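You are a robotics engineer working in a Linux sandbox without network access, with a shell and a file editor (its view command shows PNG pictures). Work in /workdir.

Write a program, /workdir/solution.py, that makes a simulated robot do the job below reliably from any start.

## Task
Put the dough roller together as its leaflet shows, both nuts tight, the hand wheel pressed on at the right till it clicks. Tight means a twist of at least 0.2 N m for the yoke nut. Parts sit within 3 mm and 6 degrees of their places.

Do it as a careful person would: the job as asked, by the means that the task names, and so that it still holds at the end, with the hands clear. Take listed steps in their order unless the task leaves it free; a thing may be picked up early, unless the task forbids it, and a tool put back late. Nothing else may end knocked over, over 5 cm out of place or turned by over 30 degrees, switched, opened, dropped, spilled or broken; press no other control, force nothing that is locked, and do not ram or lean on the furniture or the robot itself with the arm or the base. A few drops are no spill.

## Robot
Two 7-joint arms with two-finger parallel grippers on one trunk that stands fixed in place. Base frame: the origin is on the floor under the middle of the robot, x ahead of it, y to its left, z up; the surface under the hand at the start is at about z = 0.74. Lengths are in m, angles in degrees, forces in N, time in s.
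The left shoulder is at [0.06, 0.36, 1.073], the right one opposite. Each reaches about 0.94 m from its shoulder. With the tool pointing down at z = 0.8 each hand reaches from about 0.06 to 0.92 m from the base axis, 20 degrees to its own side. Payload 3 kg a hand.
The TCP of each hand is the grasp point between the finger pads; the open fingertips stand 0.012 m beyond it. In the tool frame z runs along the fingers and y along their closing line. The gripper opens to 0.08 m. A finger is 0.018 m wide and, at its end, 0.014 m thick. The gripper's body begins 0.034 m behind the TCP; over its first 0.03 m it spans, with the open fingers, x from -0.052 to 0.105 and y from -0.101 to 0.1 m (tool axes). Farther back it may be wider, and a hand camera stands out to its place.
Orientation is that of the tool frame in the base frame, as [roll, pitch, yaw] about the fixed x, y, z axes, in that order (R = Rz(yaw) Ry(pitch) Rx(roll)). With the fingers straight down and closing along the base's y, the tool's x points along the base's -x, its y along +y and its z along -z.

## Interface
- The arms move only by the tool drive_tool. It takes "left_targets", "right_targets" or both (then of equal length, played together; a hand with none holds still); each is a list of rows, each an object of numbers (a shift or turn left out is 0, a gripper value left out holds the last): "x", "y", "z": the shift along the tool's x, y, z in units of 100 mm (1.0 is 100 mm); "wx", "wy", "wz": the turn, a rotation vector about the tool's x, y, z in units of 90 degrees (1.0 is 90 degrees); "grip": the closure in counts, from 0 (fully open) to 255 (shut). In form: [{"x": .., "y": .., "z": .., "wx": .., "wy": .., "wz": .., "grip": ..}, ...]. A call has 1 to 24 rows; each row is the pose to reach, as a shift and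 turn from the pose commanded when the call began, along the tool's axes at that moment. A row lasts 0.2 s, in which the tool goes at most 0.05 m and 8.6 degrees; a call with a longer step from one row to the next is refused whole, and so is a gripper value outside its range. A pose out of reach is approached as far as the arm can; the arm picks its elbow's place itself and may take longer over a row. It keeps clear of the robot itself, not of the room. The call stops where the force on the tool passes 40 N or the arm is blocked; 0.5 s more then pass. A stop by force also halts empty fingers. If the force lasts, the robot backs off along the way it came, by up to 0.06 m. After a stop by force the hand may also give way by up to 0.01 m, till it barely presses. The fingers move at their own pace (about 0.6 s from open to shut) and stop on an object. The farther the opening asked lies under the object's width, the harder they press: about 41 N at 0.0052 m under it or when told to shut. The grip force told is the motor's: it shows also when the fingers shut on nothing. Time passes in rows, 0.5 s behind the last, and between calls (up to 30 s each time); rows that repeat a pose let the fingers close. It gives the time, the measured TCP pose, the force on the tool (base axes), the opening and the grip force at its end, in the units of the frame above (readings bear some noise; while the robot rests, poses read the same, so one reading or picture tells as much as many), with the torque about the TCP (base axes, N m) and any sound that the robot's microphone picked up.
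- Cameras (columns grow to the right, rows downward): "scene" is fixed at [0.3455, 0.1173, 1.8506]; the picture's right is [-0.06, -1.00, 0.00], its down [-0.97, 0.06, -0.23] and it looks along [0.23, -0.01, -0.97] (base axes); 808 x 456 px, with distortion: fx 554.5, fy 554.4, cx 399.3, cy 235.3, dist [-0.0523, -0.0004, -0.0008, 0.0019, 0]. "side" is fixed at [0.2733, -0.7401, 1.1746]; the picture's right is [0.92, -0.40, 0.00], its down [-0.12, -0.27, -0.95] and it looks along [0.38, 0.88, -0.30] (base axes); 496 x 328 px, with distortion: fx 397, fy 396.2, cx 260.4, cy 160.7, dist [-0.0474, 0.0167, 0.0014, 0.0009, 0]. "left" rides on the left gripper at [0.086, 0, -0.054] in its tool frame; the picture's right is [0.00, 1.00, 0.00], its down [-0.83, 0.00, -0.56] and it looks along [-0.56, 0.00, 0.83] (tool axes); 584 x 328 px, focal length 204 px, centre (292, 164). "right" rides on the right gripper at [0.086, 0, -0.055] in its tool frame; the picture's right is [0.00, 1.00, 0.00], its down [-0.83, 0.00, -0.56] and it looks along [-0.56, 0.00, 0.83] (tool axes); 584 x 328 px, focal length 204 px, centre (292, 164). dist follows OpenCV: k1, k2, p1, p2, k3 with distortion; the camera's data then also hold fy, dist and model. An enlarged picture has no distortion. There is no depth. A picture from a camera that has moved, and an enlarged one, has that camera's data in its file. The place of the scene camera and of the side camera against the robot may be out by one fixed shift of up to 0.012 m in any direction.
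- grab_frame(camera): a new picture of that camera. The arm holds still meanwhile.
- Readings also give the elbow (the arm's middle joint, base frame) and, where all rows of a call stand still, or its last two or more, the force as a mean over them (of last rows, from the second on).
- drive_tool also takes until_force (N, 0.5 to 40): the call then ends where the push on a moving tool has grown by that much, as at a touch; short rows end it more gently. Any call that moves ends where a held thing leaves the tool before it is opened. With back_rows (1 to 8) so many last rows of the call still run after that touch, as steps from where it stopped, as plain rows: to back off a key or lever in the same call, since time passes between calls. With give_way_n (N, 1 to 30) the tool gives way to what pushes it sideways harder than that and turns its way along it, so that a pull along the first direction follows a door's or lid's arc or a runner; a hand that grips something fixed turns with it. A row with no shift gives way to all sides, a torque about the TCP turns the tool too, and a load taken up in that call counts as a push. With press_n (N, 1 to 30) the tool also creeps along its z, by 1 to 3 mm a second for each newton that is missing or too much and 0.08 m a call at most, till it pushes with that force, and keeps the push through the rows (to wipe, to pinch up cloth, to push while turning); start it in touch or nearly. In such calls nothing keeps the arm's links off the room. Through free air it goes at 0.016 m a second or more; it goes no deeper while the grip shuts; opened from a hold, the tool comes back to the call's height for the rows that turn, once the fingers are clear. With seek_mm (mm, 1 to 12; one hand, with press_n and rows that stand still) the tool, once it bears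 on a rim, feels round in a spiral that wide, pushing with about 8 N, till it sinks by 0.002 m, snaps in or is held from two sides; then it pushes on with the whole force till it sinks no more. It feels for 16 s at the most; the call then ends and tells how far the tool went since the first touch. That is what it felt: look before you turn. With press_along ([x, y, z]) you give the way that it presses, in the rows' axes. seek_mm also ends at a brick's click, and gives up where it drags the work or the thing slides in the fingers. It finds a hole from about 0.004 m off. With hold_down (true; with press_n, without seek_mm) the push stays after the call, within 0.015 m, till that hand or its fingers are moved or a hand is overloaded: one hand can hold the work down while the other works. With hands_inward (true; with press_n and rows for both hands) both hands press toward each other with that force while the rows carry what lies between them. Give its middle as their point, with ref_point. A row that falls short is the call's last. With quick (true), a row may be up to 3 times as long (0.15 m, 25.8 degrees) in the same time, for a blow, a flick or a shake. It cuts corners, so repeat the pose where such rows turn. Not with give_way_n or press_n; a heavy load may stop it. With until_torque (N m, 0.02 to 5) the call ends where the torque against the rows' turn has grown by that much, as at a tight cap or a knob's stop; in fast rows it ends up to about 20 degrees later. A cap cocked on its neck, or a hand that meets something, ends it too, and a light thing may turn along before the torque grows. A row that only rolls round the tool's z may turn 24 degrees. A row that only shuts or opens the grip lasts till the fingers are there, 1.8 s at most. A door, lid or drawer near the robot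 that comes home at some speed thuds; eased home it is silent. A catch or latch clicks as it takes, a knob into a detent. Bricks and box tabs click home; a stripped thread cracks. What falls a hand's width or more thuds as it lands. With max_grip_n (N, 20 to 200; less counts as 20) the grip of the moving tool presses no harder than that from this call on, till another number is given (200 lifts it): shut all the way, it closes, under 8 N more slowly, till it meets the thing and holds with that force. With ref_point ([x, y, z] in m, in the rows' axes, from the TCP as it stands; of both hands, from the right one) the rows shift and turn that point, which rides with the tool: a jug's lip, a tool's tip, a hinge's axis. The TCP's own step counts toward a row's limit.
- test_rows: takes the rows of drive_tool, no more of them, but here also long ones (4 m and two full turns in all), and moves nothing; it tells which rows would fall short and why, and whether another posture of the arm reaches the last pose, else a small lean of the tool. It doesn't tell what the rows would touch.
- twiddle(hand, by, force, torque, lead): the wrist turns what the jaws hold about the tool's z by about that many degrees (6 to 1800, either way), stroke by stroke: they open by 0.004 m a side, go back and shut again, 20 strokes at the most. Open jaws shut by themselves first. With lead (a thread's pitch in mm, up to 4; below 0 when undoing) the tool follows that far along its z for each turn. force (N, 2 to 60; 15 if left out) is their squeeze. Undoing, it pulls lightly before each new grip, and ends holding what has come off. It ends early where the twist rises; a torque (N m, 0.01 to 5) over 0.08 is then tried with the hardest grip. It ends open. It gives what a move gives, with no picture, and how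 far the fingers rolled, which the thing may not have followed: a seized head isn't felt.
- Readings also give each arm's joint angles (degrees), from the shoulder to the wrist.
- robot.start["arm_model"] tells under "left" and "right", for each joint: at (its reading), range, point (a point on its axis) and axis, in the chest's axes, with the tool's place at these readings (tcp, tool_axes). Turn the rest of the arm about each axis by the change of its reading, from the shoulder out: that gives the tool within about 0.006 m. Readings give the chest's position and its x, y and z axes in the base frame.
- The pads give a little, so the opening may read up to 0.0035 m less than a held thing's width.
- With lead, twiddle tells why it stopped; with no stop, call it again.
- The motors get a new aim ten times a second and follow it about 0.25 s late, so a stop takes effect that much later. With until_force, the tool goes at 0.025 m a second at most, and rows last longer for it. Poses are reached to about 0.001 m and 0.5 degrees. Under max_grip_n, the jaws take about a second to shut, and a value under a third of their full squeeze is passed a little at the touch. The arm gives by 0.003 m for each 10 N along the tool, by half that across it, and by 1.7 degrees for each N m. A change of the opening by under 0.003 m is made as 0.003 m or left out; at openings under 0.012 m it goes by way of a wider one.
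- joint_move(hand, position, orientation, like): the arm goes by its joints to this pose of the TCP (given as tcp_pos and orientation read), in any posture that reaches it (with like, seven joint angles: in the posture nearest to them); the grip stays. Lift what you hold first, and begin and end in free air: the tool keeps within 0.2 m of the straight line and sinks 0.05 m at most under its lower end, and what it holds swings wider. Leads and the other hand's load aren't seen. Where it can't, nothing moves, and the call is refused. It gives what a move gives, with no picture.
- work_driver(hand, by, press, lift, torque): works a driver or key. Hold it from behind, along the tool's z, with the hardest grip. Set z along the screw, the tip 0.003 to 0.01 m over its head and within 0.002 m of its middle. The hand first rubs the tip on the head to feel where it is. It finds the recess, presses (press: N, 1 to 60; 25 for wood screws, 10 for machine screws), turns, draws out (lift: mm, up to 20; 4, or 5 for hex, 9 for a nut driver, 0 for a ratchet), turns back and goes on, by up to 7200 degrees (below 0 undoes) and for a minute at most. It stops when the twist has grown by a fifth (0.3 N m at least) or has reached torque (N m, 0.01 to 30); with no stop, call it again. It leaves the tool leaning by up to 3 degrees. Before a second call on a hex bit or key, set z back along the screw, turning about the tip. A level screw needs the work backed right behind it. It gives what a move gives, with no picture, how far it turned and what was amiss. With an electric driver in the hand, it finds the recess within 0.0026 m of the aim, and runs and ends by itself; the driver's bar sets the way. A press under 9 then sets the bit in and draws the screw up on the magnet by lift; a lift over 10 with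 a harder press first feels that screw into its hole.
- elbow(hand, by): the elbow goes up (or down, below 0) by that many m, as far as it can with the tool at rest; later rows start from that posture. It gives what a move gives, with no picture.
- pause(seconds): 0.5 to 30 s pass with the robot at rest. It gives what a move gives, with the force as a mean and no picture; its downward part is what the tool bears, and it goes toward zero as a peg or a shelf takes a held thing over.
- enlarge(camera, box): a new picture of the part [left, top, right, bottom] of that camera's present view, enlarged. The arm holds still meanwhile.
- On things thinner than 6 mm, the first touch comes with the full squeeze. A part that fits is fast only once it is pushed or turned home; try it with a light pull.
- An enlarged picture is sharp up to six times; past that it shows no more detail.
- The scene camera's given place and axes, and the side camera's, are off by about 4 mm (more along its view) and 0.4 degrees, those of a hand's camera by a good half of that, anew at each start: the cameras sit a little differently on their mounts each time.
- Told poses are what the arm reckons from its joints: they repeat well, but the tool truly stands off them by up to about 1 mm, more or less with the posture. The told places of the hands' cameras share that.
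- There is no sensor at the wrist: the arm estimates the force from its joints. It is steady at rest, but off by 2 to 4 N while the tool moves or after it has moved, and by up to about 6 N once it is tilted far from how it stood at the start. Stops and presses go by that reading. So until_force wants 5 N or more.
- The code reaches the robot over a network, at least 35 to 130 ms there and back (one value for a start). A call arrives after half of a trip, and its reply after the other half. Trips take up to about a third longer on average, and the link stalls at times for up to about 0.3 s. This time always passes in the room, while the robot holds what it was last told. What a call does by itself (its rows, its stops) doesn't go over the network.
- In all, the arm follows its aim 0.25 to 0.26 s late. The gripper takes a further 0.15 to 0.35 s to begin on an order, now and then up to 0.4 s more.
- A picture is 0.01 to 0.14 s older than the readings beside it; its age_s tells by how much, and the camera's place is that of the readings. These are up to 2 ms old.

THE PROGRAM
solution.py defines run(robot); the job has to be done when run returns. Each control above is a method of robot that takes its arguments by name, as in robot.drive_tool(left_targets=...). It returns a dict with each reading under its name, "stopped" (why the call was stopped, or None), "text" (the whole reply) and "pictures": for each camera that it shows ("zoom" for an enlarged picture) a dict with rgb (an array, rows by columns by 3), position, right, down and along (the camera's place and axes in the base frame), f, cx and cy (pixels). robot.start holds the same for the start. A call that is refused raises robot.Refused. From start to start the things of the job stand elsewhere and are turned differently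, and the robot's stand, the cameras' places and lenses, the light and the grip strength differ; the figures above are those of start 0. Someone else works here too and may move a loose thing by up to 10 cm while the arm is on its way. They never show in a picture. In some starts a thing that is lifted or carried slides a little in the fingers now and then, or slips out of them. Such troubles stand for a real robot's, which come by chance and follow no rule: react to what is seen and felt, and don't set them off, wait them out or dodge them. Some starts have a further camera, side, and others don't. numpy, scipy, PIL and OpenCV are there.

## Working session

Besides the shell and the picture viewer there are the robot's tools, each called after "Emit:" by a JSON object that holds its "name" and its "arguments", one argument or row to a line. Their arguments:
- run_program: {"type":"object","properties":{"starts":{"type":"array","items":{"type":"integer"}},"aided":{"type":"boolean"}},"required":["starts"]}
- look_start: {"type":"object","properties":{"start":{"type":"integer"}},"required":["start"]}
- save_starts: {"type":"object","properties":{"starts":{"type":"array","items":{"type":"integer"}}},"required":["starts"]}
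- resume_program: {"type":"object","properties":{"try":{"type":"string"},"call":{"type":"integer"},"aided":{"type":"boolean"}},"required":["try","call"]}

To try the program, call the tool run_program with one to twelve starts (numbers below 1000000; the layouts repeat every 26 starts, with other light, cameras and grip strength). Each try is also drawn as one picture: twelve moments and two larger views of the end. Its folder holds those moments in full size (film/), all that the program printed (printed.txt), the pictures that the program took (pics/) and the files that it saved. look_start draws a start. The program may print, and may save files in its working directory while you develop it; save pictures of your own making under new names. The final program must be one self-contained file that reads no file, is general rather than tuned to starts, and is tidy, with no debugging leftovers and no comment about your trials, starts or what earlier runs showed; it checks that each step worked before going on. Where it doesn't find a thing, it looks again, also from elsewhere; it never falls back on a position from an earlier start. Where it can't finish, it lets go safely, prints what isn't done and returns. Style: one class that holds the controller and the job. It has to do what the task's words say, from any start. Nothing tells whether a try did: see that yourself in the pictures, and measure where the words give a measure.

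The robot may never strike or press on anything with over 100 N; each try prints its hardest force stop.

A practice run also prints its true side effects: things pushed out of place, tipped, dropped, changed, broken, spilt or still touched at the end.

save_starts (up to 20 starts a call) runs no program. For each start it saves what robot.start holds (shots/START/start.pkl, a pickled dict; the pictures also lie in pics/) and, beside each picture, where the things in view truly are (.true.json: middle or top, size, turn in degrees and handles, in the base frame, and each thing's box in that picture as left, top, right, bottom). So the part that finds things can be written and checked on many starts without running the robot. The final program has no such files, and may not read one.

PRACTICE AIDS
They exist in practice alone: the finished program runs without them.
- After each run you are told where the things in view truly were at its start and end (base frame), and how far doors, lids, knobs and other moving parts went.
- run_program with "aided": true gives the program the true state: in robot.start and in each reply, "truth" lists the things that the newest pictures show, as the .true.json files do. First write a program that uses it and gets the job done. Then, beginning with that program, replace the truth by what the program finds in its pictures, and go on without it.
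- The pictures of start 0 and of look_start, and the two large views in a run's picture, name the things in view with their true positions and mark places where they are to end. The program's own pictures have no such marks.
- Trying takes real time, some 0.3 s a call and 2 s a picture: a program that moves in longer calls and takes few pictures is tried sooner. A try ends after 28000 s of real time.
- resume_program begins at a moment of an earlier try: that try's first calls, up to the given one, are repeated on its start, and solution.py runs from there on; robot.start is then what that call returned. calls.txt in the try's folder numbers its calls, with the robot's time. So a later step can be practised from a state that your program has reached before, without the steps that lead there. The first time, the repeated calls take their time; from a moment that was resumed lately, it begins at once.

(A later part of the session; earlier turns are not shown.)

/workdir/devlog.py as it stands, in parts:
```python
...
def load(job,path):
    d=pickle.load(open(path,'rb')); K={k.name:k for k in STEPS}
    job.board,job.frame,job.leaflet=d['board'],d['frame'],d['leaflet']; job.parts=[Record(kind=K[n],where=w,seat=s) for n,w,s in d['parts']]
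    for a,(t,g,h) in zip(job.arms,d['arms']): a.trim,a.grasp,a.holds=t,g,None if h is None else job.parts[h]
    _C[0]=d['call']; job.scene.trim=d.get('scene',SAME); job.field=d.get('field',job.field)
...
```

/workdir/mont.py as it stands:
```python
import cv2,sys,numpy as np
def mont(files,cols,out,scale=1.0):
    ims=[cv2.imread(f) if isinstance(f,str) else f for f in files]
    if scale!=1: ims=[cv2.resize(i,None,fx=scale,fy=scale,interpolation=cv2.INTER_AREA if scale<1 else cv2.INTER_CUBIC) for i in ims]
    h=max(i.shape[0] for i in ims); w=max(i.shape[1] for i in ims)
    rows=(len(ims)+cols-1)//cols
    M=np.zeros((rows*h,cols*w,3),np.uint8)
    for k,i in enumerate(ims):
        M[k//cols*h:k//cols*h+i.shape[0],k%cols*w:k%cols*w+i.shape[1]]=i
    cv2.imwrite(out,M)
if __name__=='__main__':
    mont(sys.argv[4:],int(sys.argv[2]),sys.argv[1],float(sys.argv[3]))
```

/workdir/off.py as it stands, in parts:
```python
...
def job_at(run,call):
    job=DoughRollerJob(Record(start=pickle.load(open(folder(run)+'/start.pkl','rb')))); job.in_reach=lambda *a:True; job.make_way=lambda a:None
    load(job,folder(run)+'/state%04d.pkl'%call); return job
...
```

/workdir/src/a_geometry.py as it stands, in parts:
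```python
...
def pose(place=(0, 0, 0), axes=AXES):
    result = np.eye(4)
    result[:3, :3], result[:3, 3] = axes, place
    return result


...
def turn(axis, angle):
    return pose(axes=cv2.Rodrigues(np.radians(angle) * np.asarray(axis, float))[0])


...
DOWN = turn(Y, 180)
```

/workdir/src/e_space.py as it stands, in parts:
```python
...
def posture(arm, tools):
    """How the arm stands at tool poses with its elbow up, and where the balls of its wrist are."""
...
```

```bash
cd /workdir && python3 lg.py 031_start32 | cut -c1-900; echo; python3 lg.py 031_start31 | cut -c1-700
```

```text
<move bearing left cost 8.2 lift 28.9 w 24/30 to S(75.0 0.0 55.7 | 0.0 0.0  #52 L0.62/62 f0.3 f0.2 S0.61/71,F0.61 f0.4 S0.58/67,F0.62 f0.5 f0.4 C0.39/18 [-0.18  0.01 -0.33] 
<move bearing left cost 31.9 lift 0.0 w 34/50 to (489.8 206.6 764.1 | -180. #80 L0.55/58 f0.5 f0.5 f1.6 L0.63/66 
<move bearing left cost 11.0 lift 0.0 w 34/50 to (400.4 125.9 764.7 | 0.0 7 #103 L0.61/34 f0.4 f0.5 f1.5 L0.68/87 
<move bearing left cost 6.6 lift 28.7 w 24/40 to S(-75.0 0.0 55.7 | 0.0 0.0 #124 L0.58/61 f0.4 f0.2 S0.62/65,F0.47 f0.3 S0.59/58,F0.48 f0.4 f0.3 C0.47/28 [-0.91  0.18  0.3 ] 
<move drive roller left cost 0.1 lift 0.0 w 36/52 to S(0.0 0.0 66.7 | 12.0  #152 L0.32/37 f0.4 f0.5 S0.39/25|0.59/71,F0.52 f0.4 S0.54/63,F0.61 f0.3 f1.1 C0.44/56 [ 0.16  0.53  0.44] 
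<move spacer left cost 0.5 lift 0.0 w 24/40 to S(75.0 0.0 85.0 | 0.0 0.0 0. #178 L0.65/72 f0.9 f0.4 S0.57/74,F0.56 f0.5 S0.55/65,F0.59 f0.5 f1.2 C0.58/49 [-0.05 -0.05 -0.22] 
<move spacer left cost 5.7 lift 0.0 w 24/40 to S(-75.0 0.0 85.0 | 0.0 0.0 1 #206 L0.70/71 f0.5 f0.2 S0.55/61,F0.49 f0.4 S0.53/46,F0.49 f0.5 f1.1 C0.39/29 [-0.14 -0.04  0.19] 
<move pressure roller left cost 0.1 lift 0.0 w 36/52 to S(0.0 0.0 103.3 | 0 #237 L0.53/96 f1.1 f1.2 S0.43/49,F0.58 f0.5 S0.47/52,F0.61 f0.2 f2.3 C0.49/78 [-0.64 -0.46  1.05] 
<move yoke left cost 1.6 lift 0.0 w 60/76 to S(-75.0 0.0 116.6 | 0.0 0.0 0. #266 L0.61/77 
<move yoke left cost 2.7 lift 0.0 w 60/76 to S(75.0 0.0 116.6 | 0.0 0.0 180 #272 L0.67/100 f0.8 f0.4 !288 test_rows left  left hand would fall short: row 10, 11, 12, 13, 14, 15, 16, 17, 18, 19, 20, 21, 22, 23, 24 (row 10 **travel FAILED cpu 0.** **insert FAILED cpu 0.** **review #288 t387** !289 drive_tool left  left hand out of reach, approached as far as the arm can: row 6 (row 6: joint 5, 6 at its end (1  !290 drive_tool left  left hand out of reach, approached as far as the arm can: row 1 (row 1: joint 5, 6 at its end (1  **locate FAILED cpu 1.** **locate FAILED cpu 0.** !299 drive_tool left  left hand out of reach, approached as far as the arm can: row 1 (row 1: joint 5, 6 at its end (1  !300 drive_tool left  left hand out of reach, approached as far as the arm can: row 1 (row 1: joint 5, 6 at its end (1  !329 drive_tool left  left hand out of reach, approached as far as the arm can
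held <move yoke left cost 0.0 lift 0.0 w 60/76 to S(75.0 0.0 116.6 | 0.0 0. #390 !395 test_rows left  left hand would fall short: row 3, 4, 5, 6, 7, 8, 9, 10, 11, 12, 13, 14, 15, 16, 17, 18 (row 3: jo **travel FAILED cpu 0.** **insert FAILED cpu 0.** **review #395 t471** !396 drive_tool left  left hand out of reach, approached as far as the arm can: row 2 (row 2: joint 5, 6 at its end (1  !397 drive_tool left  left hand out of reach, approached as far as the arm can: row 1 (row 1: joint 5, 6 at its end (1  **locate FAILED cpu 1.** !406 drive_tool left  left hand out of reach, approached as far as the arm can: row 1 (row 1: joint 5, 6 at its end (1  !407 drive_tool left  left hand out of reach, approached as far as the arm can: row 1 (row 1: joint 5, 6 at its end (1  !426 drive_tool left  left hand out of reach, approached as far as the arm can: row 1 (row 1: joint 5, 6 at its end (1  !42
held <move yoke left cost 0.0 lift 0.0 w 60/76 to (546.2 647.1 760.2 | 0.0  #468 !472 test_rows left  left hand would fall short: row 5, 6, 7, 8, 9, 10, 11, 12, 13, 14, 15, 16, 17, 18, 19, 20, 21, 22, **travel FAILED cpu 0.** **set_down FAILED cpu ** **review #472 t534** !473 drive_tool left  left hand out of reach, approached as far as the arm can: row 2 (row 2: joint 5, 6 at its end (1  !474 drive_tool left  left hand out of reach, approached as far as the arm can: row 1 (row 1: joint 5, 6 at its end (1  **locate FAILED cpu 0.** !483 drive_tool left  left hand out of reach, approached as far as the arm can: row 1 (row 1: joint 5, 6 at its end (1  !484 drive_tool left  left hand out of reach, approached as far as the arm can: row 1 (row 1: joint 5, 6 at its end (1  !513 test_rows left  left hand would fall short: row 3, 4, 5, 6, 7, 8, 9, 10, 11, 12, 13, 14, 15, 16, 17, 18, 19, 20 (r **t
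<move yoke left cost 5.2 lift 0.0 w 60/76 to S(75.0 0.0 116.6 | 0.0 0.0 0.0 #712 L0.55/66 f0.2 f0.3 S0.62/81,F0.51 f0.5 S0.62/82,F0.52 f0.5 f1.2 C0.50/87 [0.43 0.2  0.21 0.] !746 test_rows left  left hand would fall short: row 3, 4, 5, 6, 7, 8, 9, 10, 11, 12, 13, 14, 15, 16, 17 (row 3: joint  !747 test_rows left  left hand would fall short: row 3, 4, 5, 6, 7, 8, 9, 10, 11, 12, 13, 14, 15, 16, 17, 18, 19, 20, 2 !748 test_rows left  left hand would fall short: row 3, 4, 5, 6, 7, 8, 9, 10, 11, 12, 13, 14, 15, 16, 17, 18, 19, 20, 2 !749 test_rows left  left hand would fall short: row 3, 4, 5, 6, 7, 8, 9, 10, 11, 12, 13, 14, 15, 16, 17, 18, 19, 20, 2 !750 test_rows left  left hand would fall short: row 3, 4, 5, 6, 7, 8, 9, 10, 11, 12, 13, 14, 15, 16, 17, 18, 19, 20, 2 !751 test_rows left  left hand would fall short: row 3, 4, 5, 6, 7, 8, 9, 10, 11, 12, 13, 14, 15, 16, 17, 18, 19, 20, 2 !752 t
None cpu 18.7 #745 **review #841 t671** !842 drive_tool left  left hand out of reach, approached as far as the arm can: row 3 (row 3: joint 5, 6 at its end (1  !843 drive_tool left  left hand out of reach, approached as far as the arm can: row 1 (row 1: joint 5, 6 at its end (1  !844 drive_tool left  left hand out of reach, approached as far as the arm can: row 1 (row 1: joint 5, 6 at its end (1  !848 test_rows left  left hand would fall short: row 2, 3, 4, 5 (row 2: joint 5, 6 at its end (1 is at the shoulder); s **travel FAILED cpu 0.** !849 test_rows left  left hand would fall short: row 3, 4, 5, 6, 7, 8, 9, 10, 11, 12, 13, 14, 15, 16, 17, 18, 19, 20, 2 **travel FAILED cpu 0.** !850 test_rows left  left hand would fall short: row 2, 3, 4, 5, 6, 7, 8, 9, 10, 11, 12, 13, 14 (row 2: joint 5, 6 at i **travel FAILED cpu 0.** !851 test_rows left  left hand would fall short: row 2, 3, 4, 5,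 
<move yoke left cost 3.2 lift 0.0 w 20/26 to (580.1 167.3 758.2 | 0.0 0.0 3 #890 L0.59/58 f0.4 f0.8 f4.1 L0.59/59 
<move yoke left cost 0.9 lift 0.0 w 60/76 to S(-75.0 0.0 116.6 | 0.0 0.0 0. #910 L0.58/67 f0.6 f0.6 S0.64/92,F0.57 f0.7 S0.63/96,F0.59 f0.6 f1.8 C0.70/96 [-0.06  0.08  0.58] 
<move nut left cost 1.3 lift 0.0 w 28/44 to S(75.0 19.2 129.6 | 0.0 0.0 160 #936 L0.65/60 f0.8 f0.5 S0.35/34,F0.59 f0.8 S0.38/37,F0.60 f7.3 f0.6 S0.39/34,F0.61 f6.9 f0.2 S0.38/34,F0.60 f4.9 !1034 drive_tool left stopped in row 8 (left hand): the torque grew by the amount asked; the commanded pose is now the  !1039 drive_tool left stopped in row 3 (left hand): the torque grew by the amount asked; the commanded pose is now the  !1044 drive_tool left stopped in row 3 (left hand): the torque grew by the amount asked; the commanded pose is now the  !1049 drive_tool left stopped in row 3 (left hand): the torque grew by the amount asked; the commanded pose is now the  !1054 drive_tool left stopped in row 3 (left hand): the torque grew by the amount asked; the commanded pose is now the  C0.61/52 [ 0.04  0.11  0.42] 
<move nut left cost 3.2 lift 0.0 w 28/44 to S(-75.0 19.2 129.6 | 0.0 0.0 40 #1058 L0.50/37 f0.7 f0.4 S0.54/38,F0.58 f0.8 S0.50/34,F0.62 f4.8 !1183 drive_tool left stopped in row 5 (left hand): the torque grew by the amount asked; the commanded pose is now the  !1188 drive_tool left stopped in row 11 (left hand): the torque grew by the amount asked; the commanded pose is now the !1193 drive_tool left stopped in row 15 (left hand): the torque grew by the amount asked; the commanded pose is now the !1203 drive_tool left stopped in row 2 (left hand): the torque grew by the amount asked; the commanded pose is now the  !1208 drive_tool left stopped in row 2 (left hand): the torque grew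 by the amount asked; the commanded pose is now the  C0.42/22 [ 0.2   0.07  0.16] 
<move chute left cost 0.7 lift 0.0 w 14/30 to S(0.0 48.0 84.7 | 0.0 0.0 180 #1212 L0.74/179 f0.6 f0.7 S0.48/97,F0.51 f0.6 S0.47/85,F0.49 f0.4 f1.2 C0.51/104 [ 0.1  -0.94  0.81] 
<move chute left cost 0.8 lift 1.5 w 14/30 to S(0.0 -48.0 84.7 | 0.0 0.0 0. #1242 L0.79/182 f0.5 f0.5 S0.59/122,F0.34 f0.6 S0.66/129,F0.34 f0.5 f0.3 C0.60/102 [ 0.18  0.27 -0.17] 
<move hand wheel left cost 0.1 lift 0.0 w 11/27 to S(101.8 0.0 66.7 | 15.0  #1270 L0.45/81 f0.1 **take FAILED cpu 0.0** **review #1282 t1424** 
<move hand wheel left cost 0.1 lift 0.0 w 11/27 to S(101.8 0.0 66.7 | 30.0  #1297 L0.43/84 
<move hand wheel left cost 0.2 lift 0.0 w 11/27 to S(101.8 0.0 66.7 | 15.0  #1305 L0.48/103 f0.3 f0.4 S0.52/107,F0.36 f0.4 S0.48/24,F0.43 f0.5 f1.0 !1335 drive_tool left  heard: snap C0.58/73 [-0.08 -0.02 -0.14]
Traceback (most recent call last):
  File "/workdir/lg.py", line 20, in <module>
    elif n=='sight': out.append('S'+F[0]+('|'+F[1] if abs(float(F[1].split('/')[1])-float(F[0].split('/')[1]))>5 else '')+',F'+F[2].split('/')[0])
                                                                                                                               ~^^^
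IndexError: list index out of range
```

```bash
cd /workdir && awk '/> plan #266/,/> plan_held #390/' runs/031_start32/log.txt | cut -c1-330 | head -70
```

```text
> plan #266 t360 [<yoke (556.8 133.5 760.1 | 2.3 3.7 21.5)>, <yoke (331.0 239.3 758.2 | 0.0 0.0 24.9)>]
< plan <move yoke left cost 1.6 lift 0.0 w 60/76 grasp (4.6 0.0 11.1 | 180.0 -22.5 180.0) to S(-75.0 0.0 116.6 | 0.0 0.0 0.0)> cpu 0.4
   . 269  (413.6 382.3 925.3 | 179.9 -8.5 -175.0) F [-0.1, 0.5, 0.8] T [-0.13, 0.03, -0.06] w 75.6 
> locate #271 t366 left <yoke (556.8 133.5 760.1 | 2.3 3.7 21.5)>
   fit127 p272 yoke 0.62/73 (558.6 130.8 757.7 | 3.0 -1.7 22.4) d [ 0.84 -3.27 -2.15  0.67 -5.39  1.17] n4
   fit128 p272 yoke 0.61/77 (559.0 130.8 756.7 | 1.8 -2.3 22.1) d [ 0.29 -0.22 -1.01 -1.26 -0.59 -0.28] n1
   rec129 p272 yoke 0.60/72 (558.6 130.5 757.6 | -0.0 -0.1 21.6)
> plan #272 t366 [<yoke (559.0 130.8 756.7 | 1.8 -2.3 22.1)>, <yoke (331.0 239.3 758.2 | 0.0 0.0 24.9)>]
< plan <move yoke left cost 2.7 lift 0.0 w 60/76 grasp (-1.3 0.0 9.9 | 180.0 -7.5 -0.0) to S(75.0 0.0 116.6 | 0.0 0.0 180.0)> cpu 0.4
   . 276  (563.0 132.1 840.8 | 177.5 -26.2 -157.6) F [-0.5, -1.3, -1.0] T [-0.05, 0.04, -0.14] w 75.6 
> locate #282 t379 left <yoke (331.0 239.3 758.2 | 0.0 0.0 24.9)>
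   fit130 p283 yoke 0.65/97 (331.1 238.6 758.0 | -0.0 0.2 25.0) d [-0.11 -0.68 -0.19 -0.01  0.16  0.08] n4
   fit131 p283 yoke 0.67/100 (331.1 238.6 757.9 | -0.0 0.3 25.0) d [-0.06 -0.   -0.11 -0.01  0.15  0.  ] n1
   rec132 p283 yoke 0.67/100 (331.1 238.6 757.9 | -0.0 0.3 25.0)
> take #283 t379
   . 285 9 (330.5 237.8 768.4 | 179.9 -7.2 25.1) F [-0.5, 0.7, 0.3] T [0.07, -0.04, 0.05] w 75.6 
   feel left 0.8 [-0.52  0.29 -0.54] wrist err [11. -8.  1.] [18.  6.  3.] bend 13 str 299 Q left [42.3, 18.7, -29.6, 156.6, -106.5, -4.8, -33.7]
   . 286  (330.2 238.1 768.2 | 180.0 -7.1 25.1) F [-1.1, 0.8, 1.4] T [0.11, -0.04, 0.08] w 59.3 
   . 287 16 (329.8 238.1 798.2 | 180.0 -7.1 25.0) F [-2.1, 0.3, -1.0] T [0.03, -0.35, -0.25] w 59.3 
   feel left 0.4 [ 0.4  -0.04 -0.  ] wrist err [103. -23.  11.] [108. 102.  18.] bend 11 str 218 Q left [79.3, 25.9, -64.9, 156.0, -109.3, -19.6, -25.7]
> insert #287 t387
    ! 288 test_rows left  left hand would fall short: row 10, 11, 12, 13, 14, 15, 16, 17, 18, 19, 20, 21, 22, 23, 24 (row 10: joint 5, 6 at its end (1 is at the shoulder); short by 0.004 m and 4.0 degrees; another posture of t
 < travel FAILED cpu 0.1 left (488.8 388.6 908.8 | 180.0 -7.3 -174.7)
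< insert FAILED cpu 0.1
> review #288 t387
 > find_frame #288 t387
    ! 289 drive_tool left  left hand out of reach, approached as far as the arm can: row 6 (row 6: joint 5, 6 at its end (1 is at the shoulder); short by 0.031 m and 7.0 degrees)
    ! 290 drive_tool left  left hand out of reach, approached as far as the arm can: row 1 (row 1: joint 5, 6 at its end (1 is at the shoulder); short by 0.03 m and 7.0 degrees)
    fit133 p292 frame 0.64/234 (413.1 383.1 752.3 | 0.0 -0.2 5.1) d [-0.31 -0.07  0.   -0.   -0.   -0.12] n1
    fit134 p292 frame 0.60/213 (413.1 383.0 752.3 | -0.0 0.2 -174.9) d [ 0.32  0.12  0.    0.    0.   -0.14] n1
 > locate #292 t390 scene <chute (378.5 44.4 759.2 | 0.0 0.0 131.2)>
    fit135 p293 chute 0.02/22 (378.0 44.3 759.2 | 0.0 0.0 131.4) d [0.32 0.45 0.   0.   0.   0.16] n4
    fit136 p293 chute 0.02/22 (378.0 44.3 759.2 | 0.0 0.0 131.4) d [0.   0.01 0.   0.   0.   0.01] n2
    rec137 p293 chute 0.02/34 (378.0 44.7 761.5 | -1.6 -1.5 131.7)
 < locate FAILED cpu 1.4
 > locate #293 t390 scene <chute (327.2 612.8 759.2 | 0.0 0.0 90.2)>
    fit138 p294 chute 0.52/111 (327.2 612.8 759.2 | 0.0 0.0 90.3) d [-0.    0.06  0.    0.    0.    0.03] n4
 > locate #294 t390 scene <hand wheel (544.5 49.0 791.8 | 18.0 0.0 -89.8)>
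    fit139 p295 hand wheel 0.52/108 (544.6 49.0 791.8 | 18.0 0.0 -89.8) d [-0.07  0.13 -0.04 -0.    0.02  0.06] n4
 > locate #295 t390 scene <yoke (559.0 130.8 756.7 | 1.8 -2.3 22.1)>
    fit140 p296 yoke 0.65/89 (557.6 132.6 756.7 | 1.8 -2.3 21.5) d [-0.6   2.2  -0.04 -0.03 -0.02 -0.64] n4
 > locate #296 t390 scene <nut (445.7 176.1 759.2 | 0.0 0.0 0.0)>
    fit141 p297 nut 0.33/20 (445.7 175.8 759.2 | 0.0 0.0 0.0) d [ 0.01 -0.37  0.    0.    0.    0.  ] n4
    fit142 p297 nut 0.33/20 (445.7 175.8 759.2 | 0.0 0.0 0.0) d [-0.01 -0.01  0.    0.    0.    0.  ] n1
    rec143 p297 nut 0.33/20 (445.7 175.8 759.2 | 0.0 0.0 0.0)
 < locate FAILED cpu 0.5
 > locate #297 t390 scene <nut (441.4 243.1 759.2 | 0.0 0.0 0.0)>
    fit144 p298 nut 0.38/23 (441.5 242.7 759.2 | 0.0 0.0 0.0) d [ 0.02 -0.44  0.    0.    0.    0.  ] n4
    fit145 p298 nut 0.38/23 (441.4 242.6 759.2 | 0.0 0.0 0.0) d [-0.01 -0.    0.    0.    0.    0.  ] n1
    rec146 p298 nut 0.38/23 (441.4 242.6 759.2 | 0.0 0.0 0.0)
 > find_parts #298 t390
    ! 299 drive_tool left  left hand out of reach, approached as far as the arm can: row 1 (row 1: joint 5, 6 at its end (1 is at the shoulder); short by 0.03 m and 7.0 degrees)
    ! 300 drive_tool left  left hand out of reach, approached as far as the arm can: row 1 (row 1: joint 5, 6 at its end (1 is at the shoulder); short by 0.034 m and 8.0 degrees)
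  > search #300 t396
     rec147 p309 chute 0.09/-54 (279.6 -16.1 747.2 | 0.0 0.0 167.5)
     rec148 p310 chute 0.20/-2 (213.6 327.6 767.8 | -173.0 17.4 -176.6)
     rec149 p311 chute 0.06/20 (407.5 435.4 773.3 | 180.0 0.0 5.1)
     rec150 p312 chute 0.07/-41 (296.9 -7.7 765.9 | -157.6 -8.5 161.1)
     rec151 p313 chute 0.21/-1 (213.5 327.4 767.7 | -173.1 17.4 -176.8)
     rec152 p314 chute 0.15/-28 (207.8 173.9 747.2 | 0.0 0.0 141.4)
     rec153 p315 chute 0.24/18 (330.0 631.0 771.4 | 18.4 -3.7 90.0)
     rec154 p316 chute 0.21/34 (329.9 597.6 770.2 | 18.0 -2.6 90.0)
     rec155 p317 chute 0.02/23 (378.1 44.4 759.2 | 0.0 0.0 131.4)
     rec156 p318 chute 0.03/-15 (211.8 818.4 753.9 | -177.0 -5.1 86.9)
     rec157 p319 nut 0.35/21 (445.8 175.7 759.2 | 0.0 0.0 0.0)
     rec158 p320 nut 0.16/-5 (359.1 430.5 773.3 | 0.0 0.0 0.0)
     rec159 p321 nut 0.05/-28 (287.4 189.6 759.2 | 0.0 0.0 0.0)
     rec160 p322 nut 0.14/-6 (358.9 430.4 773.3 | 0.0 0.0 0.0)
     rec161 p323 nut 0.11/-22 (414.2 33.0 759.2 | 0.0 0.0 0.0)
     rec162 p324 nut 0.10/-14 (468.5 449.4 773.3 | 0.0 0.0 0.0)
```

```bash
cd /workdir && sed -n 262,300p runs/031_start32/calls.txt | cut -c1-220; ls runs/031_start32 | grep -v -E '^(fit|p[0-9]|state)'; python3 - <<'E'
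import pickle
s=pickle.load(open('/workdir/runs/031_start32/start.pkl','rb'))
print(s['arm_model']['left']['range']); print(s['arm_model']['right']['range'])
E
```

```text
262 355.6 s drive_tool
263 357.0 s drive_tool
264 358.9 s drive_tool
265 360.4 s drive_tool
266 360.4 s enlarge
267 361.4 s test_rows
268 361.6 s test_rows
269 362.8 s drive_tool
270 365.0 s drive_tool
271 366.2 s drive_tool
272 366.3 s enlarge
273 367.2 s test_rows
274 367.4 s test_rows
275 368.2 s drive_tool
276 369.0 s drive_tool
277 371.2 s drive_tool
278 372.4 s joint_move
279 374.7 s drive_tool
280 377.1 s drive_tool
281 378.1 s drive_tool
282 378.9 s joint_move
283 379.1 s enlarge
284 380.3 s drive_tool
285 383.2 s drive_tool
286 384.9 s drive_tool
287 386.9 s drive_tool
288 387.1 s test_rows
289 389.2 s drive_tool
290 390.0 s drive_tool
291 390.1 s enlarge
292 390.6 s enlarge
293 390.9 s enlarge
294 392.4 s enlarge
295 392.6 s enlarge
296 392.9 s enlarge
297 393.2 s enlarge
298 393.8 s enlarge
299 395.1 s drive_tool
300 395.9 s drive_tool
calls.txt
film
film.png
log.txt
pics
printed.txt
solution.py
start.pkl
[[-164.0, 164.0], [-99.0, 99.0], [-164.0, 164.0], [6.0, 174.0], [-164.0, 164.0], [-33.0, 179.0], [-209.0, 119.0]]
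[[-164.0, 164.0], [-99.0, 99.0], [-164.0, 164.0], [6.0, 174.0], [-164.0, 164.0], [-33.0, 179.0], [-209.0, 119.0]]
```

```bash
cd /workdir && sed -i "s/+',F'+F\[2\].split('\/')\[0\])/+',F'+F[min(2,len(F)-1)].split('\/')[0])/; s/elif n=='sight': out/elif n=='sight' and F: out/" lg.py && python3 lg.py 031_start31 | cut -c1-600
```

```text
<move bearing left cost 4.6 lift 33.8 w 24/40 to S(-75.0 0.0 55.7 | 0.0 0.0 #48 L0.59/65 f0.6 f0.4 S0.66/84,F0.68 f0.4 S0.67/79,F0.71 f0.6 f0.9 C0.59/37 [ 0.03 -0.62 -0.12] 
<move bearing left cost 8.2 lift 37.0 w 24/40 to S(75.0 0.0 55.7 | 0.0 0.0  #76 L0.54/53 f1.1 f0.5 S0.63/67,F0.66 f0.5 S0.64/73,F0.67 f0.1 f0.5 C0.58/47 [-0.35 -0.37 -0.13] 
<move drive roller left cost 0.5 lift 0.5 w 36/52 to S(0.0 0.0 66.7 | 0.0 0 #101 L0.40/72 f0.3 f0.5 S0.55/68,F0.64 f0.8 S0.52/60,F0.67 f0.3 f0.6 C0.40/72 [ 0.07 -0.42 -0.12] 
<move spacer left cost 1.1 lift 1.7 w 24/40 to S(-75.0 0.0 85.0 | 0.0 0.0 1 #127 L0.71/77 f0.6 f0.5 S0.49/40|0.54/52,F0.65 f0.5 S0.49/45,F0.62 f0.2 f0.5 C0.51/41 [-0.44 -0.19  0.11] 
<move spacer left cost 3.5 lift 2.2 w 24/40 to S(75.0 0.0 85.0 | 0.0 0.0 0. #152 L0.70/67 f0.4 !165 drive_tool left stopped in row 6 (left hand): the held thing left the tool; the commanded pose is now the measured f5.2 **take FAILED cpu 0.0** **review #165 t206** 
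<move spacer left cost 3.8 lift 0.0 w 24/40 to S(75.0 0.0 85.0 | 0.0 0.0 18 #186 L0.65/72 f0.6 f0.3 S0.62/86,F0.66 f0.6 S0.61/78,F0.67 f0.6 f1.6 C0.58/54 [-0.25  0.19  0.25] 
<move pressure roller left cost 0.0 lift 0.0 w 36/52 to S(0.0 0.0 103.3 | 0 #212 L0.65/103 f0.9 f0.5 S0.50/74,F0.57 f0.4 S0.50/81,F0.64 f0.2 f2.0 C0.64/94 [-0.65 -0.64  0.9 ] 
<move yoke left cost 0.7 lift 0.0 w 60/76 to S(75.0 0.0 116.6 | 0.0 0.0 180 #239 L0.76/109 f0.5 f0.3 S0.59/97,F0.63 f0.4 S0.61/102,F0.63 f0.3 f2.1 C0.83/120 [-0.07 -0.27  0.56] 
<move yoke left cost 1.3 lift 0.0 w 60/76 to S(-75.0 0.0 116.6 | 0.0 0.0 0. #269 L0.79/126 f0.4 !281 drive_tool left stopped in row 5 (left hand): the held thing left the tool; the commanded pose is now the measured f9.9 **take FAILED cpu 0.0** **review #281 t342** 
<move yoke left cost 2.4 lift 0.0 w 60/76 to S(-75.0 0.0 116.6 | 0.0 0.0 18 #299 L0.71/122 f0.5 f0.6 S0.60/86,F0.66 f0.6 S0.58/87,F0.67 f0.8 f2.0 C0.76/97 [ 0.12  0.19  0.41] 
<move nut left cost 1.2 lift 0.0 w 28/44 to S(-75.0 19.2 129.6 | 0.0 0.0 0. #326 L0.58/55 f0.5 f0.4 S0.43/29,F0.69 f0.6 S0.45/31,F0.68 f4.6 !407 drive_tool left stopped in row 9 (left hand): the torque grew by the amount asked; the commanded pose is now the m !412 drive_tool left stopped in row 2 (left hand): the torque grew by the amount asked; the commanded pose is now the m !417 drive_tool left stopped in row 3 (left hand): the torque grew by the amount asked; the commanded pose is now the m !422 drive_tool left stopped in row 3 (left hand): the torque grew by the amount asked; the commande
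<move nut left cost 4.1 lift 0.0 w 28/44 to S(75.0 19.2 129.6 | 0.0 0.0 -14 #431 L0.51/44 f0.9 f0.7 S0.47/35,F0.65 f0.7 S0.47/35,F0.65 f4.0 !523 drive_tool left stopped in row 2 (left hand): the torque grew by the amount asked; the commanded pose is now the m !528 drive_tool left stopped in row 4 (left hand): the torque grew by the amount asked; the commanded pose is now the m C0.56/53 [ 0.12 -0.08  0.1 ] 
<move chute left cost 0.5 lift 0.0 w 14/30 to S(0.0 48.0 84.7 | 0.0 0.0 180 #532 L0.81/192 f0.5 **take FAILED cpu 0.0** **review #546 t864** **locate FAILED cpu 1.** 
<move chute left cost 0.8 lift 1.4 w 14/30 to S(0.0 48.0 84.7 | 0.0 0.0 180 #564 L0.79/186 f0.2 f0.4 !578 drive_tool left stopped in row 8 (left hand): the held thing left the tool; the commanded pose is now the measured **travel FAILED cpu 0.** **insert FAILED cpu 0.** **review #578 t894** 
<move chute left cost 0.8 lift 1.4 w 14/30 to S(0.0 48.0 84.7 | 0.0 0.0 180 #648 L0.83/197 f0.5 f0.8 !663 drive_tool left stopped in row 4 (left hand): the held thing left the tool; the commanded pose is now the measured **travel FAILED cpu 0.** **insert FAILED cpu 0.** **review #663 t976** **locate FAILED cpu 0.** 
<move chute left cost 0.8 lift 1.4 w 14/30 to S(0.0 48.0 84.7 | 0.0 0.0 180 #734 L0.85/199 f0.6 f0.4 S0.67/144,F0.58 f0.7 S0.69/144,F0.46 f0.5 f0.6 C0.83/154 [ 0.77  0.04 -0.53] 
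<move chute left cost 1.8 lift 0.0 w 56/72 to (370.3 760.7 758.9 | 0.0 0.0  #761 L0.03/-31 **locate FAILED cpu 1.** **review #768 t1079** 
<move chute left cost 1.0 lift 0.0 w 14/30 to S(0.0 -48.0 84.7 | 0.0 0.0 18 #861 L0.79/191 f0.3 f0.4 S0.68/152,F0.59 f0.5 S0.71/154,F0.55 f0.8 f1.3 C0.73/173 [-0.62 -0.    0.3 ] 
<move hand wheel left cost 0.2 lift 0.0 w 11/27 to S(101.8 0.0 66.7 | 15.0  #889 L0.54/125 f0.9 f0.9 S0.55/133|0.57/141,F0.46 f0.8 S0.06/13,F0.06 **sight FAILED cpu 0.9** **insert FAILED cpu 2.** **review #907 t1246** 
held <move hand wheel left cost 0.3 lift 0.0 w 11/27 to S(101.8 0.0 66.7 |  #919 S0.53/132,F0.27 f0.5 S0.50/105,F0.51 f0.5 f1.1 !936 drive_tool left  heard: snap C0.55/80 [-0.15 -0.01 -0.  ]
```

```bash
cd /workdir && awk '/> plan #532/,/> plan #564/' runs/031_start31/log.txt | cut -c1-250 | head -40; echo ......; awk '/> plan #564/,/> review #578/' runs/031_start31/log.txt | cut -c1-250; echo .....;  awk '/> plan #648/,/> review #663/' runs/031_start31/log.txt | cut -c1-250; echo ....; awk '/> plan #889/,/> review #907/' runs/031_start31/log.txt | cut -c1-250
```

```text
> plan #532 t846 [<chute (325.5 171.1 758.9 | 0.0 0.0 77.5)>, <chute (342.7 661.5 758.9 | 0.0 0.0 98.6)>]
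< plan <move chute left cost 0.5 lift 0.0 w 14/30 grasp (52.0 -17.5 10.9 | 180.0 -8.0 90.0) to S(0.0 48.0 84.7 | 0.0 0.0 180.0)> cpu 0.7
   . 536  (495.8 350.4 960.6 | -179.9 -23.8 -106.1) F [-0.5, 1.5, 2.3] T [-0.03, 0.05, 0.0] w 30.0 
> locate #540 t856 left <chute (342.7 661.5 758.9 | 0.0 0.0 98.6)>
   fit191 p541 chute 0.81/191 (342.8 660.8 759.1 | 0.1 -0.0 98.7) d [-0.68  0.    0.12  0.07 -0.01  0.06] n4
   fit192 p541 chute 0.81/192 (342.8 660.8 759.1 | 0.1 -0.0 98.7) d [ 0.01  0.01  0.04  0.05 -0.02  0.  ] n2
   rec193 p541 chute 0.81/192 (342.8 660.8 759.1 | 0.1 -0.0 98.7)
> take #541 t856
   . 543 9 (352.4 715.3 769.8 | -180.0 -7.9 -171.1) F [0.3, -0.2, -0.3] T [0.16, 0.21, 0.03] w 30.0 
   feel left 0.5 [ 0.44 -0.09  0.19] wrist err [-2.  2.  0.] [-4. -0.  0.] bend 35 str 405 Q left [-47.4, 24.0, -2.6, 139.0, -10.5, 23.4, -31.1]
   . 544  (352.3 715.3 769.8 | -180.0 -7.9 -171.1) F [0.1, -0.2, -0.3] T [0.16, 0.21, 0.04] w 0.0 
   . 545  (352.3 715.3 769.8 | -180.0 -7.9 -171.1) F [0.2, -0.2, -0.4] T [0.15, 0.21, 0.03] w 30.0 
< take FAILED cpu 0.0
> review #546 t864
 > find_frame #546 t864
    fit194 p552 frame 0.61/173 (475.2 421.6 752.0 | 0.1 0.0 -90.5) d [ 0.07 -0.4   0.    0.   -0.   -0.13] n1
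    fit195 p552 frame 0.61/164 (475.2 421.6 752.0 | -0.1 -0.0 89.5) d [-0.06  0.4   0.   -0.    0.   -0.14] n1
 > locate #552 t872 scene <chute (325.5 171.1 758.9 | 0.0 0.0 77.5)>
    fit196 p553 chute 0.75/185 (325.5 171.0 758.9 | 0.0 0.0 77.5) d [-0.08 -0.1   0.    0.    0.   -0.  ] n4
 > locate #553 t872 scene <chute (342.8 660.8 759.1 | 0.1 -0.0 98.7)>
    fit197 p554 chute 0.02/-41 (327.3 668.0 759.1 | 0.1 -0.0 95.2) d [ 9.46 14.27 -0.03 -0.   -0.01 -3.52] n4
    fit198 p554 chute 0.02/-17 (327.1 668.0 759.1 | -179.9 -0.0 95.3) d [   0.01    0.18   -0.   -180.     -0.23    0.  ] n2
    rec199 p554 chute 0.02/24 (320.3 667.3 758.9 | 180.0 0.0 95.4)
 < locate FAILED cpu 1.0
 > locate #554 t872 scene <hand wheel (544.6 82.8 791.5 | 0.0 0.0 -90.1)>
    fit200 p555 hand wheel 0.56/138 (544.7 82.7 791.5 | 0.0 0.0 -90.1) d [ 0.11  0.04  0.    0.    0.   -0.01] n4
 > find_parts #555 t872
  > search #555 t872
     rec201 p564 chute 0.66/172 (330.2 563.6 758.9 | 0.0 0.0 95.4)
> plan #564 t872 [<chute (325.5 171.1 758.9 | 0.0 0.0 77.5)>, <chute (330.2 563.6 758.9 | 0.0 0.0 95.4)>]
......
> plan #564 t872 [<chute (325.5 171.1 758.9 | 0.0 0.0 77.5)>, <chute (330.2 563.6 758.9 | 0.0 0.0 95.4)>]
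< plan <move chute left cost 0.8 lift 1.4 w 14/30 grasp (52.0 -19.4 12.0 | -180.0 -16.0 90.0) to S(0.0 48.0 84.7 | 0.0 0.0 180.0)> cpu 0.6
   . 568  (310.4 248.1 1172.5 | 180.0 0.1 155.9) F [0.8, 0.2, 1.4] T [0.07, 0.16, -0.01] w 30.0 
> locate #571 t884 left <chute (325.5 171.1 758.9 | 0.0 0.0 77.5)>
   fit202 p572 chute 0.78/185 (327.4 170.9 758.7 | 0.0 -0.0 77.6) d [ 0.27 -1.96 -0.22  0.04 -0.03  0.12] n4
   fit203 p572 chute 0.79/186 (327.5 170.9 758.7 | 0.1 -0.0 77.6) d [-0.02 -0.02 -0.05  0.02  0.01 -0.  ] n2
   rec204 p572 chute 0.79/186 (327.5 170.9 758.7 | 0.1 -0.0 77.6)
> take #572 t884
   . 574 9 (357.6 217.4 770.5 | 179.9 -16.0 167.5) F [1.1, -0.1, 1.8] T [0.08, 0.08, -0.01] w 30.0 
   feel left 0.2 [-0.1   0.    0.17] wrist err [-1. -2.  0.] [ 2. -3. -0.] bend 37 str 312 Q left [23.6, 14.2, 1.5, 156.3, 7.0, 25.3, 5.8]
   . 575  (357.5 217.4 770.5 | 179.9 -16.1 167.5) F [0.0, 0.4, 3.0] T [-0.09, 0.05, 0.0] w 13.3 
   . 576 16 (357.3 217.4 800.9 | 179.8 -16.0 167.5) F [0.2, -0.4, 0.0] T [0.25, 0.05, -0.15] w 13.3 
   feel left 0.4 [-0.   0.2 -0.4] wrist err [-1. -2.  0.] [ 1. -3. -1.] bend 43 str 305 Q left [23.7, 7.8, 1.2, 157.6, 6.1, 30.4, 6.8]
> insert #576 t891
    ! 578 drive_tool left stopped in row 8 (left hand): the held thing left the tool; the commanded pose is now the measured one heard: thud
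 < travel FAILED cpu 0.1 left (542.8 473.0 911.0 | 180.0 -15.9 179.5)
< insert FAILED cpu 0.1
> review #578 t894
.....
> plan #648 t948 [<chute (330.2 563.6 758.9 | 0.0 0.0 95.4)>, <chute (431.5 480.3 773.2 | -0.0 0.1 89.9)>]
< plan <move chute left cost 0.8 lift 1.4 w 14/30 grasp (52.0 -19.4 12.0 | -180.0 -16.0 90.0) to S(0.0 48.0 84.7 | 0.0 0.0 180.0)> cpu 0.5
   . 652  (400.0 632.6 970.3 | 179.9 -0.1 60.1) F [1.0, 0.0, 1.0] T [0.15, 0.14, 0.01] w 30.0 
> locate #656 t967 left <chute (330.2 563.6 758.9 | 0.0 0.0 95.4)>
   fit249 p657 chute 0.83/197 (330.1 563.3 758.9 | 0.1 0.0 95.6) d [-0.3   0.09 -0.08  0.08  0.01  0.14] n4
   fit250 p657 chute 0.83/197 (330.1 563.3 758.8 | 0.1 0.0 95.6) d [-0.   -0.01 -0.02  0.06  0.01 -0.01] n2
   rec251 p657 chute 0.83/197 (330.1 563.3 758.8 | 0.1 0.0 95.6)
> take #657 t967
   . 659 9 (344.3 616.8 771.2 | -180.0 -16.0 -174.6) F [-0.4, -0.7, 1.7] T [0.18, 0.09, -0.05] w 30.0 
   feel left 0.5 [-0.17  0.13 -0.4 ] wrist err [-2.  7. -0.] [-10.   3.   2.] bend 40 str 356 Q left [-39.7, 18.4, -1.2, 148.0, -19.0, 28.1, -17.5]
   . 660  (344.2 617.0 770.8 | -180.0 -16.0 -174.6) F [0.4, -1.5, 2.2] T [0.08, 0.3, -0.04] w 13.3 
   . 661 16 (343.9 616.9 800.1 | 179.9 -16.0 -174.5) F [0.5, 0.4, -0.9] T [0.09, 0.14, -0.03] w 13.3 
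   feel left 0.8 [-0.1  0.3  0.7] wrist err [-2.  6.  0.] [-9.  3.  2.] bend 44 str 350 Q left [-40.0, 12.9, -0.5, 149.3, -17.2, 32.1, -19.3]
> insert #661 t974
    ! 663 drive_tool left stopped in row 4 (left hand): the held thing left the tool; the commanded pose is now the measured one 
 < travel FAILED cpu 0.0 left (542.6 472.9 911.2 | 180.0 -15.9 179.5)
< insert FAILED cpu 0.0
> review #663 t976
....
> plan #889 t1215 [<hand wheel (544.6 82.8 791.5 | 0.0 0.0 -90.1)>]
< plan <move hand wheel left cost 0.2 lift 0.0 w 11/27 grasp (22.7 36.3 4.8 | -164.9 -7.7 177.9) to S(101.8 0.0 66.7 | 15.0 0.0 0.0)> cpu 1.1
   . 893  (412.6 369.7 919.3 | 179.8 -7.5 179.0) F [0.2, 1.8, 0.8] T [-0.1, 0.0, -0.07] w 27.3 
> locate #895 t1223 left <hand wheel (544.6 82.8 791.5 | 0.0 0.0 -90.1)>
   fit383 p896 hand wheel 0.55/124 (546.4 82.6 791.4 | 3.2 0.4 -90.1) d [ 0.17  1.77 -0.15  3.18  0.42 -0.02] n4
   fit384 p896 hand wheel 0.54/125 (546.5 82.7 791.5 | 4.2 0.5 -90.0) d [-0.08  0.13  0.07  1.04  0.1   0.11] n3
   rec385 p896 hand wheel 0.50/117 (546.2 82.5 791.2 | 0.1 0.3 -90.2)
> take #896 t1223
   . 898 9 (583.0 60.3 799.3 | -169.0 -8.4 88.6) F [-0.5, -0.3, 1.1] T [0.12, 0.01, -0.09] w 27.3 
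   feel left 0.9 [ 0.39 -0.63 -0.58] wrist err [ 3.  3. -0.] [-2.  6.  1.] bend 65 str 569 Q left [25.8, 38.7, 4.9, 102.6, -6.3, 52.7, -56.2]
   . 899  (583.0 60.4 798.9 | -169.0 -8.4 88.6) F [-0.7, -0.2, 1.1] T [0.08, -0.04, -0.08] w 10.7 
   . 900 16 (583.5 61.1 829.0 | -169.0 -8.4 88.6) F [-1.0, 0.9, -0.3] T [-0.1, -0.05, -0.1] w 10.7 
   feel left 0.9 [ 0.7  -0.49 -0.1 ] wrist err [ 3.  3. -1.] [-2.  6.  1.] bend 67 str 567 Q left [25.4, 35.4, 5.3, 103.2, -6.1, 55.4, -56.5]
> insert #900 t1235
 > sight #903 t1239
    fit386 p904 hand wheel 0.55/133 (474.4 291.5 932.5 | 15.0 0.6 -90.1) d [-0.05  0.57  1.09 -0.    0.74  0.23] n1
    fit387 p904 hand wheel 0.57/141 (474.4 291.6 932.6 | 12.1 0.5 -90.0) d [-0.14  0.64  1.23 -2.92  0.69  0.32] n36
    fit388 p904 frame 0.46/37 (475.4 421.3 751.9 | 0.0 -0.0 -90.4) d [ 0.11 -0.06  0.14 -0.   -0.01  0.15] n1
    fit389 p904 frame 0.50/40 (477.4 421.1 751.9 | 0.0 -0.0 -90.1) d [ 0.24  1.88  0.1  -0.   -0.01  0.42] n1
 < sight True cpu 1.6
   . 906 9 (507.7 273.1 831.3 | 179.9 -7.5 89.5) F [0.5, 1.1, 1.0] T [-0.06, 0.03, 0.1] w 10.7 
   feel left 0.8 [0.22 0.   0.77] wrist err [2. 4. 0.] [-3.  6.  1.] bend 37 str 376 Q left [16.1, 12.8, -4.4, 144.4, -15.2, 25.1, -64.9]
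 > sight #906 t1246
    fit390 p907 hand wheel 0.06/13 (474.8 295.3 818.2 | 15.1 0.5 -90.9) d [ 0.25  0.47  0.18 -0.02  0.1  -0.84] n1
    fit391 p907 hand wheel 0.06/16 (474.7 295.2 818.7 | 15.0 0.4 -90.6) d [ 0.34  0.52  0.64 -0.12  0.06 -0.59] n36
 < sight FAILED cpu 0.9
< insert FAILED cpu 2.6
> review #907 t1246
```

View /workdir/runs/031_start31/film.png

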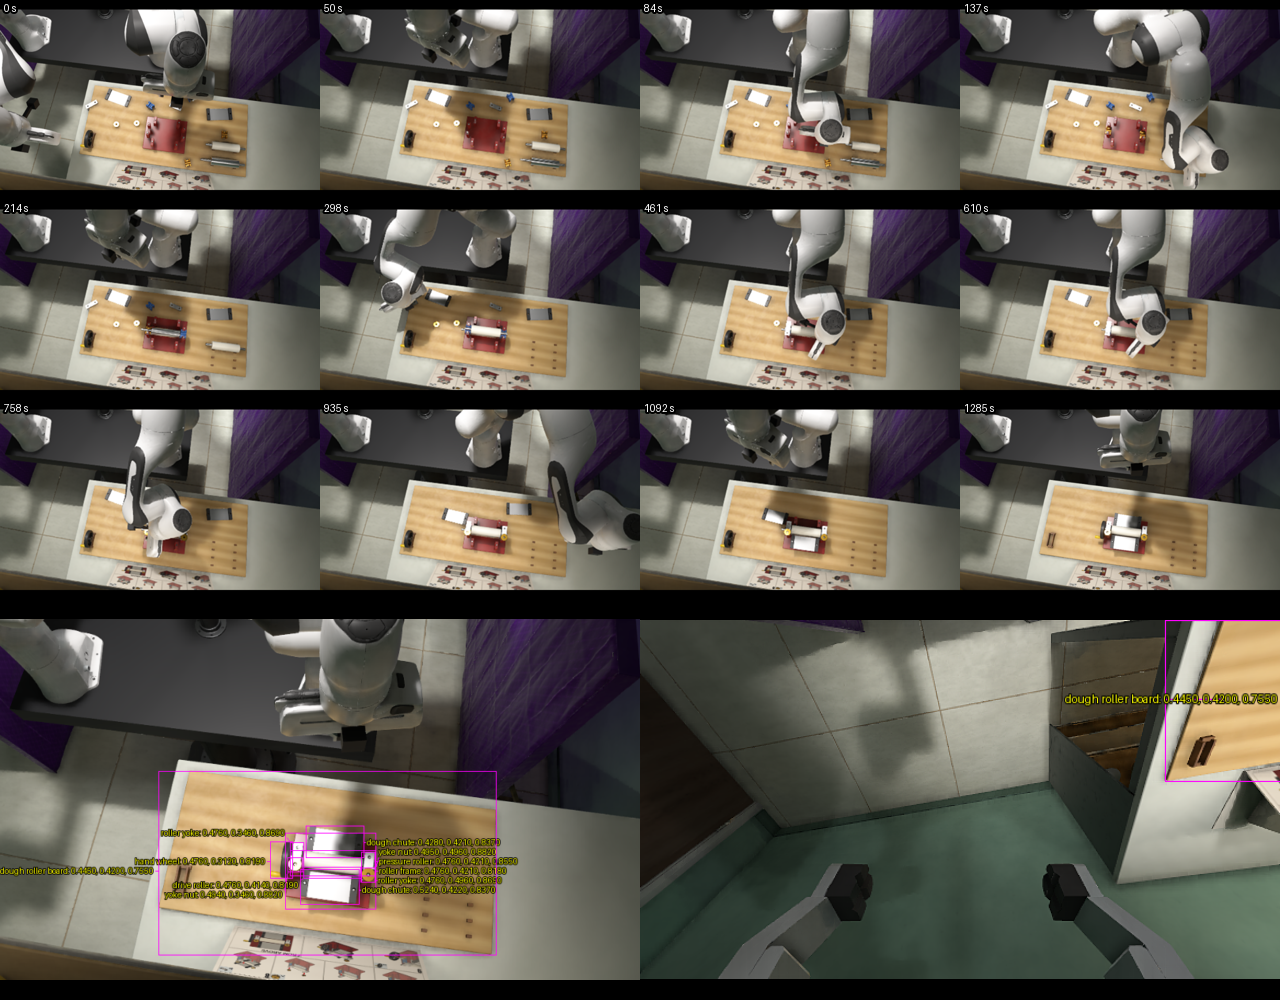

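```bash
cd /workdir && export OMP_NUM_THREADS=1 && cat > t28.py <<'E'
exec(open('off.py').read())
job=job_at('031_start32',272); arm=job.arms[0]
print(arm.shoulder,arm.upper,arm.fore,arm.drop,arm.crank,arm.twists)
for j in arm.joints: print(j)
for z in (770,840,920,1000,1170):
  print('z',z)
  for lean in (-24,-12,0,12):
    print('  lean %3d'%lean,' '.join('%3.0f/%3.0f'%(P.bend,P.stretch) for r in range(220,520,30) for P in [posture(arm,pose((arm.shoulder[0]+r,arm.shoulder[1],z))@turn(Y,lean)@DOWN)]))
E
python3 t28.py; grep -h "wrist err" runs/031_*/log.txt | sed -E 's/.*bend ([0-9]+) str ([0-9]+) Q (left|right) \[(.*)\]/\1 \2 \4/' | tr -d ',' | awk '$1<28{print $1,$2,$5,$7,$8}' | sort -n | head -50 | column -c 200
```

```text
[  59.9  360.1 1073.1] 326.5529359843515 392.7536250628375 206.98802 88.02732289738 [-209.  119.]
(array([ 60., 360.,   0.]), [0.0, 0.0, -1.0], -9.68)
(array([ 60., 360.,   0.]), [-0.1682, 0.9858, 0.0], -35.25)
(array([-119.8,  329.3,  258.1]), [0.5689, 0.0971, -0.8166], -1.98)
(array([-53.9, 343.5, 305.6]), [-0.1959, 0.9804, -0.0199], 140.37)
(array([330.8, 419.9, 285. ]), [-0.9476, -0.184, 0.261], -1.17)
(array([330.8, 419.9, 285. ]), [-0.1907, 0.9817, -0.0001], 74.88)
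(array([417.2, 436.7, 178. ]), [0.0001, 0.0002, 1.0], -10.95)
z 770
  lean -24  10/230   7/258   5/287   2/316   1/345   4/374   6/404   9/433  12/463  15/492
  lean -12   5/276   8/304  11/333  14/363  17/392  20/421  23/451   3/324   7/352  10/380
  lean   0  19/323   3/188   7/215  11/242  14/270  17/298  20/326  23/355  26/384  29/413
  lean  12  21/195  24/223  27/251  30/279  33/308  35/337  38/366  41/396  44/425  47/454
z 840
  lean -24   8/216   8/246   9/276  10/306  12/336  14/366  16/396  18/426  21/456  23/486
  lean -12   6/103   5/130   6/159   7/187   9/216  11/246  13/275  15/305  17/334  19/364
  lean   0  27/135  26/164  26/194  27/224  28/253  30/283  32/313  33/343  36/373  38/403
  lean  12  43/177  42/207  43/237  44/267  45/297  47/327  49/357  51/387  53/417  55/447
z 920
  lean -24  66/ 55  31/ 85  18/115  13/145  11/175  10/205  10/235  11/265  12/295  13/325
  lean -12  56/ 96  43/125  36/154  32/184  30/213  29/243  29/273  30/302  31/332  32/362
  lean   0  60/143  53/171  50/199  47/228  46/258  46/287  46/317  47/346  48/376  49/406
  lean  12  67/189  64/218  62/246  61/275  61/305  61/334  62/363  63/393  64/422  66/452
z 1000
  lean -24  80/ 97  61/117  48/141  40/166  35/193  31/220  29/249  28/277  27/306  27/335
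  lean -12  76/143  66/164  59/187  53/212  50/238  47/265  46/293  45/321  45/349  45/378
  lean   0  80/188  73/210  69/234  65/259  63/285  62/312  61/339  61/367  61/395  61/424
  lean  12  86/230  82/254  79/279  77/305  76/332  75/359  75/386  75/414  76/442  77/471
z 1170
  lean -24  88/256  82/264  76/276  71/289  67/306  63/324  61/344  58/365  57/387  56/410
  lean -12  96/295  91/306  86/319  83/334  79/351  77/370  75/390  73/412  72/434  72/457
  lean   0 104/331 100/344  96/359  94/376  91/395  90/415  88/436  87/457  87/480  87/504
  lean  12 112/364 109/379 106/396 104/415 103/435 102/456 101/478 101/501 101/524 101/548bash: column: command not found
```

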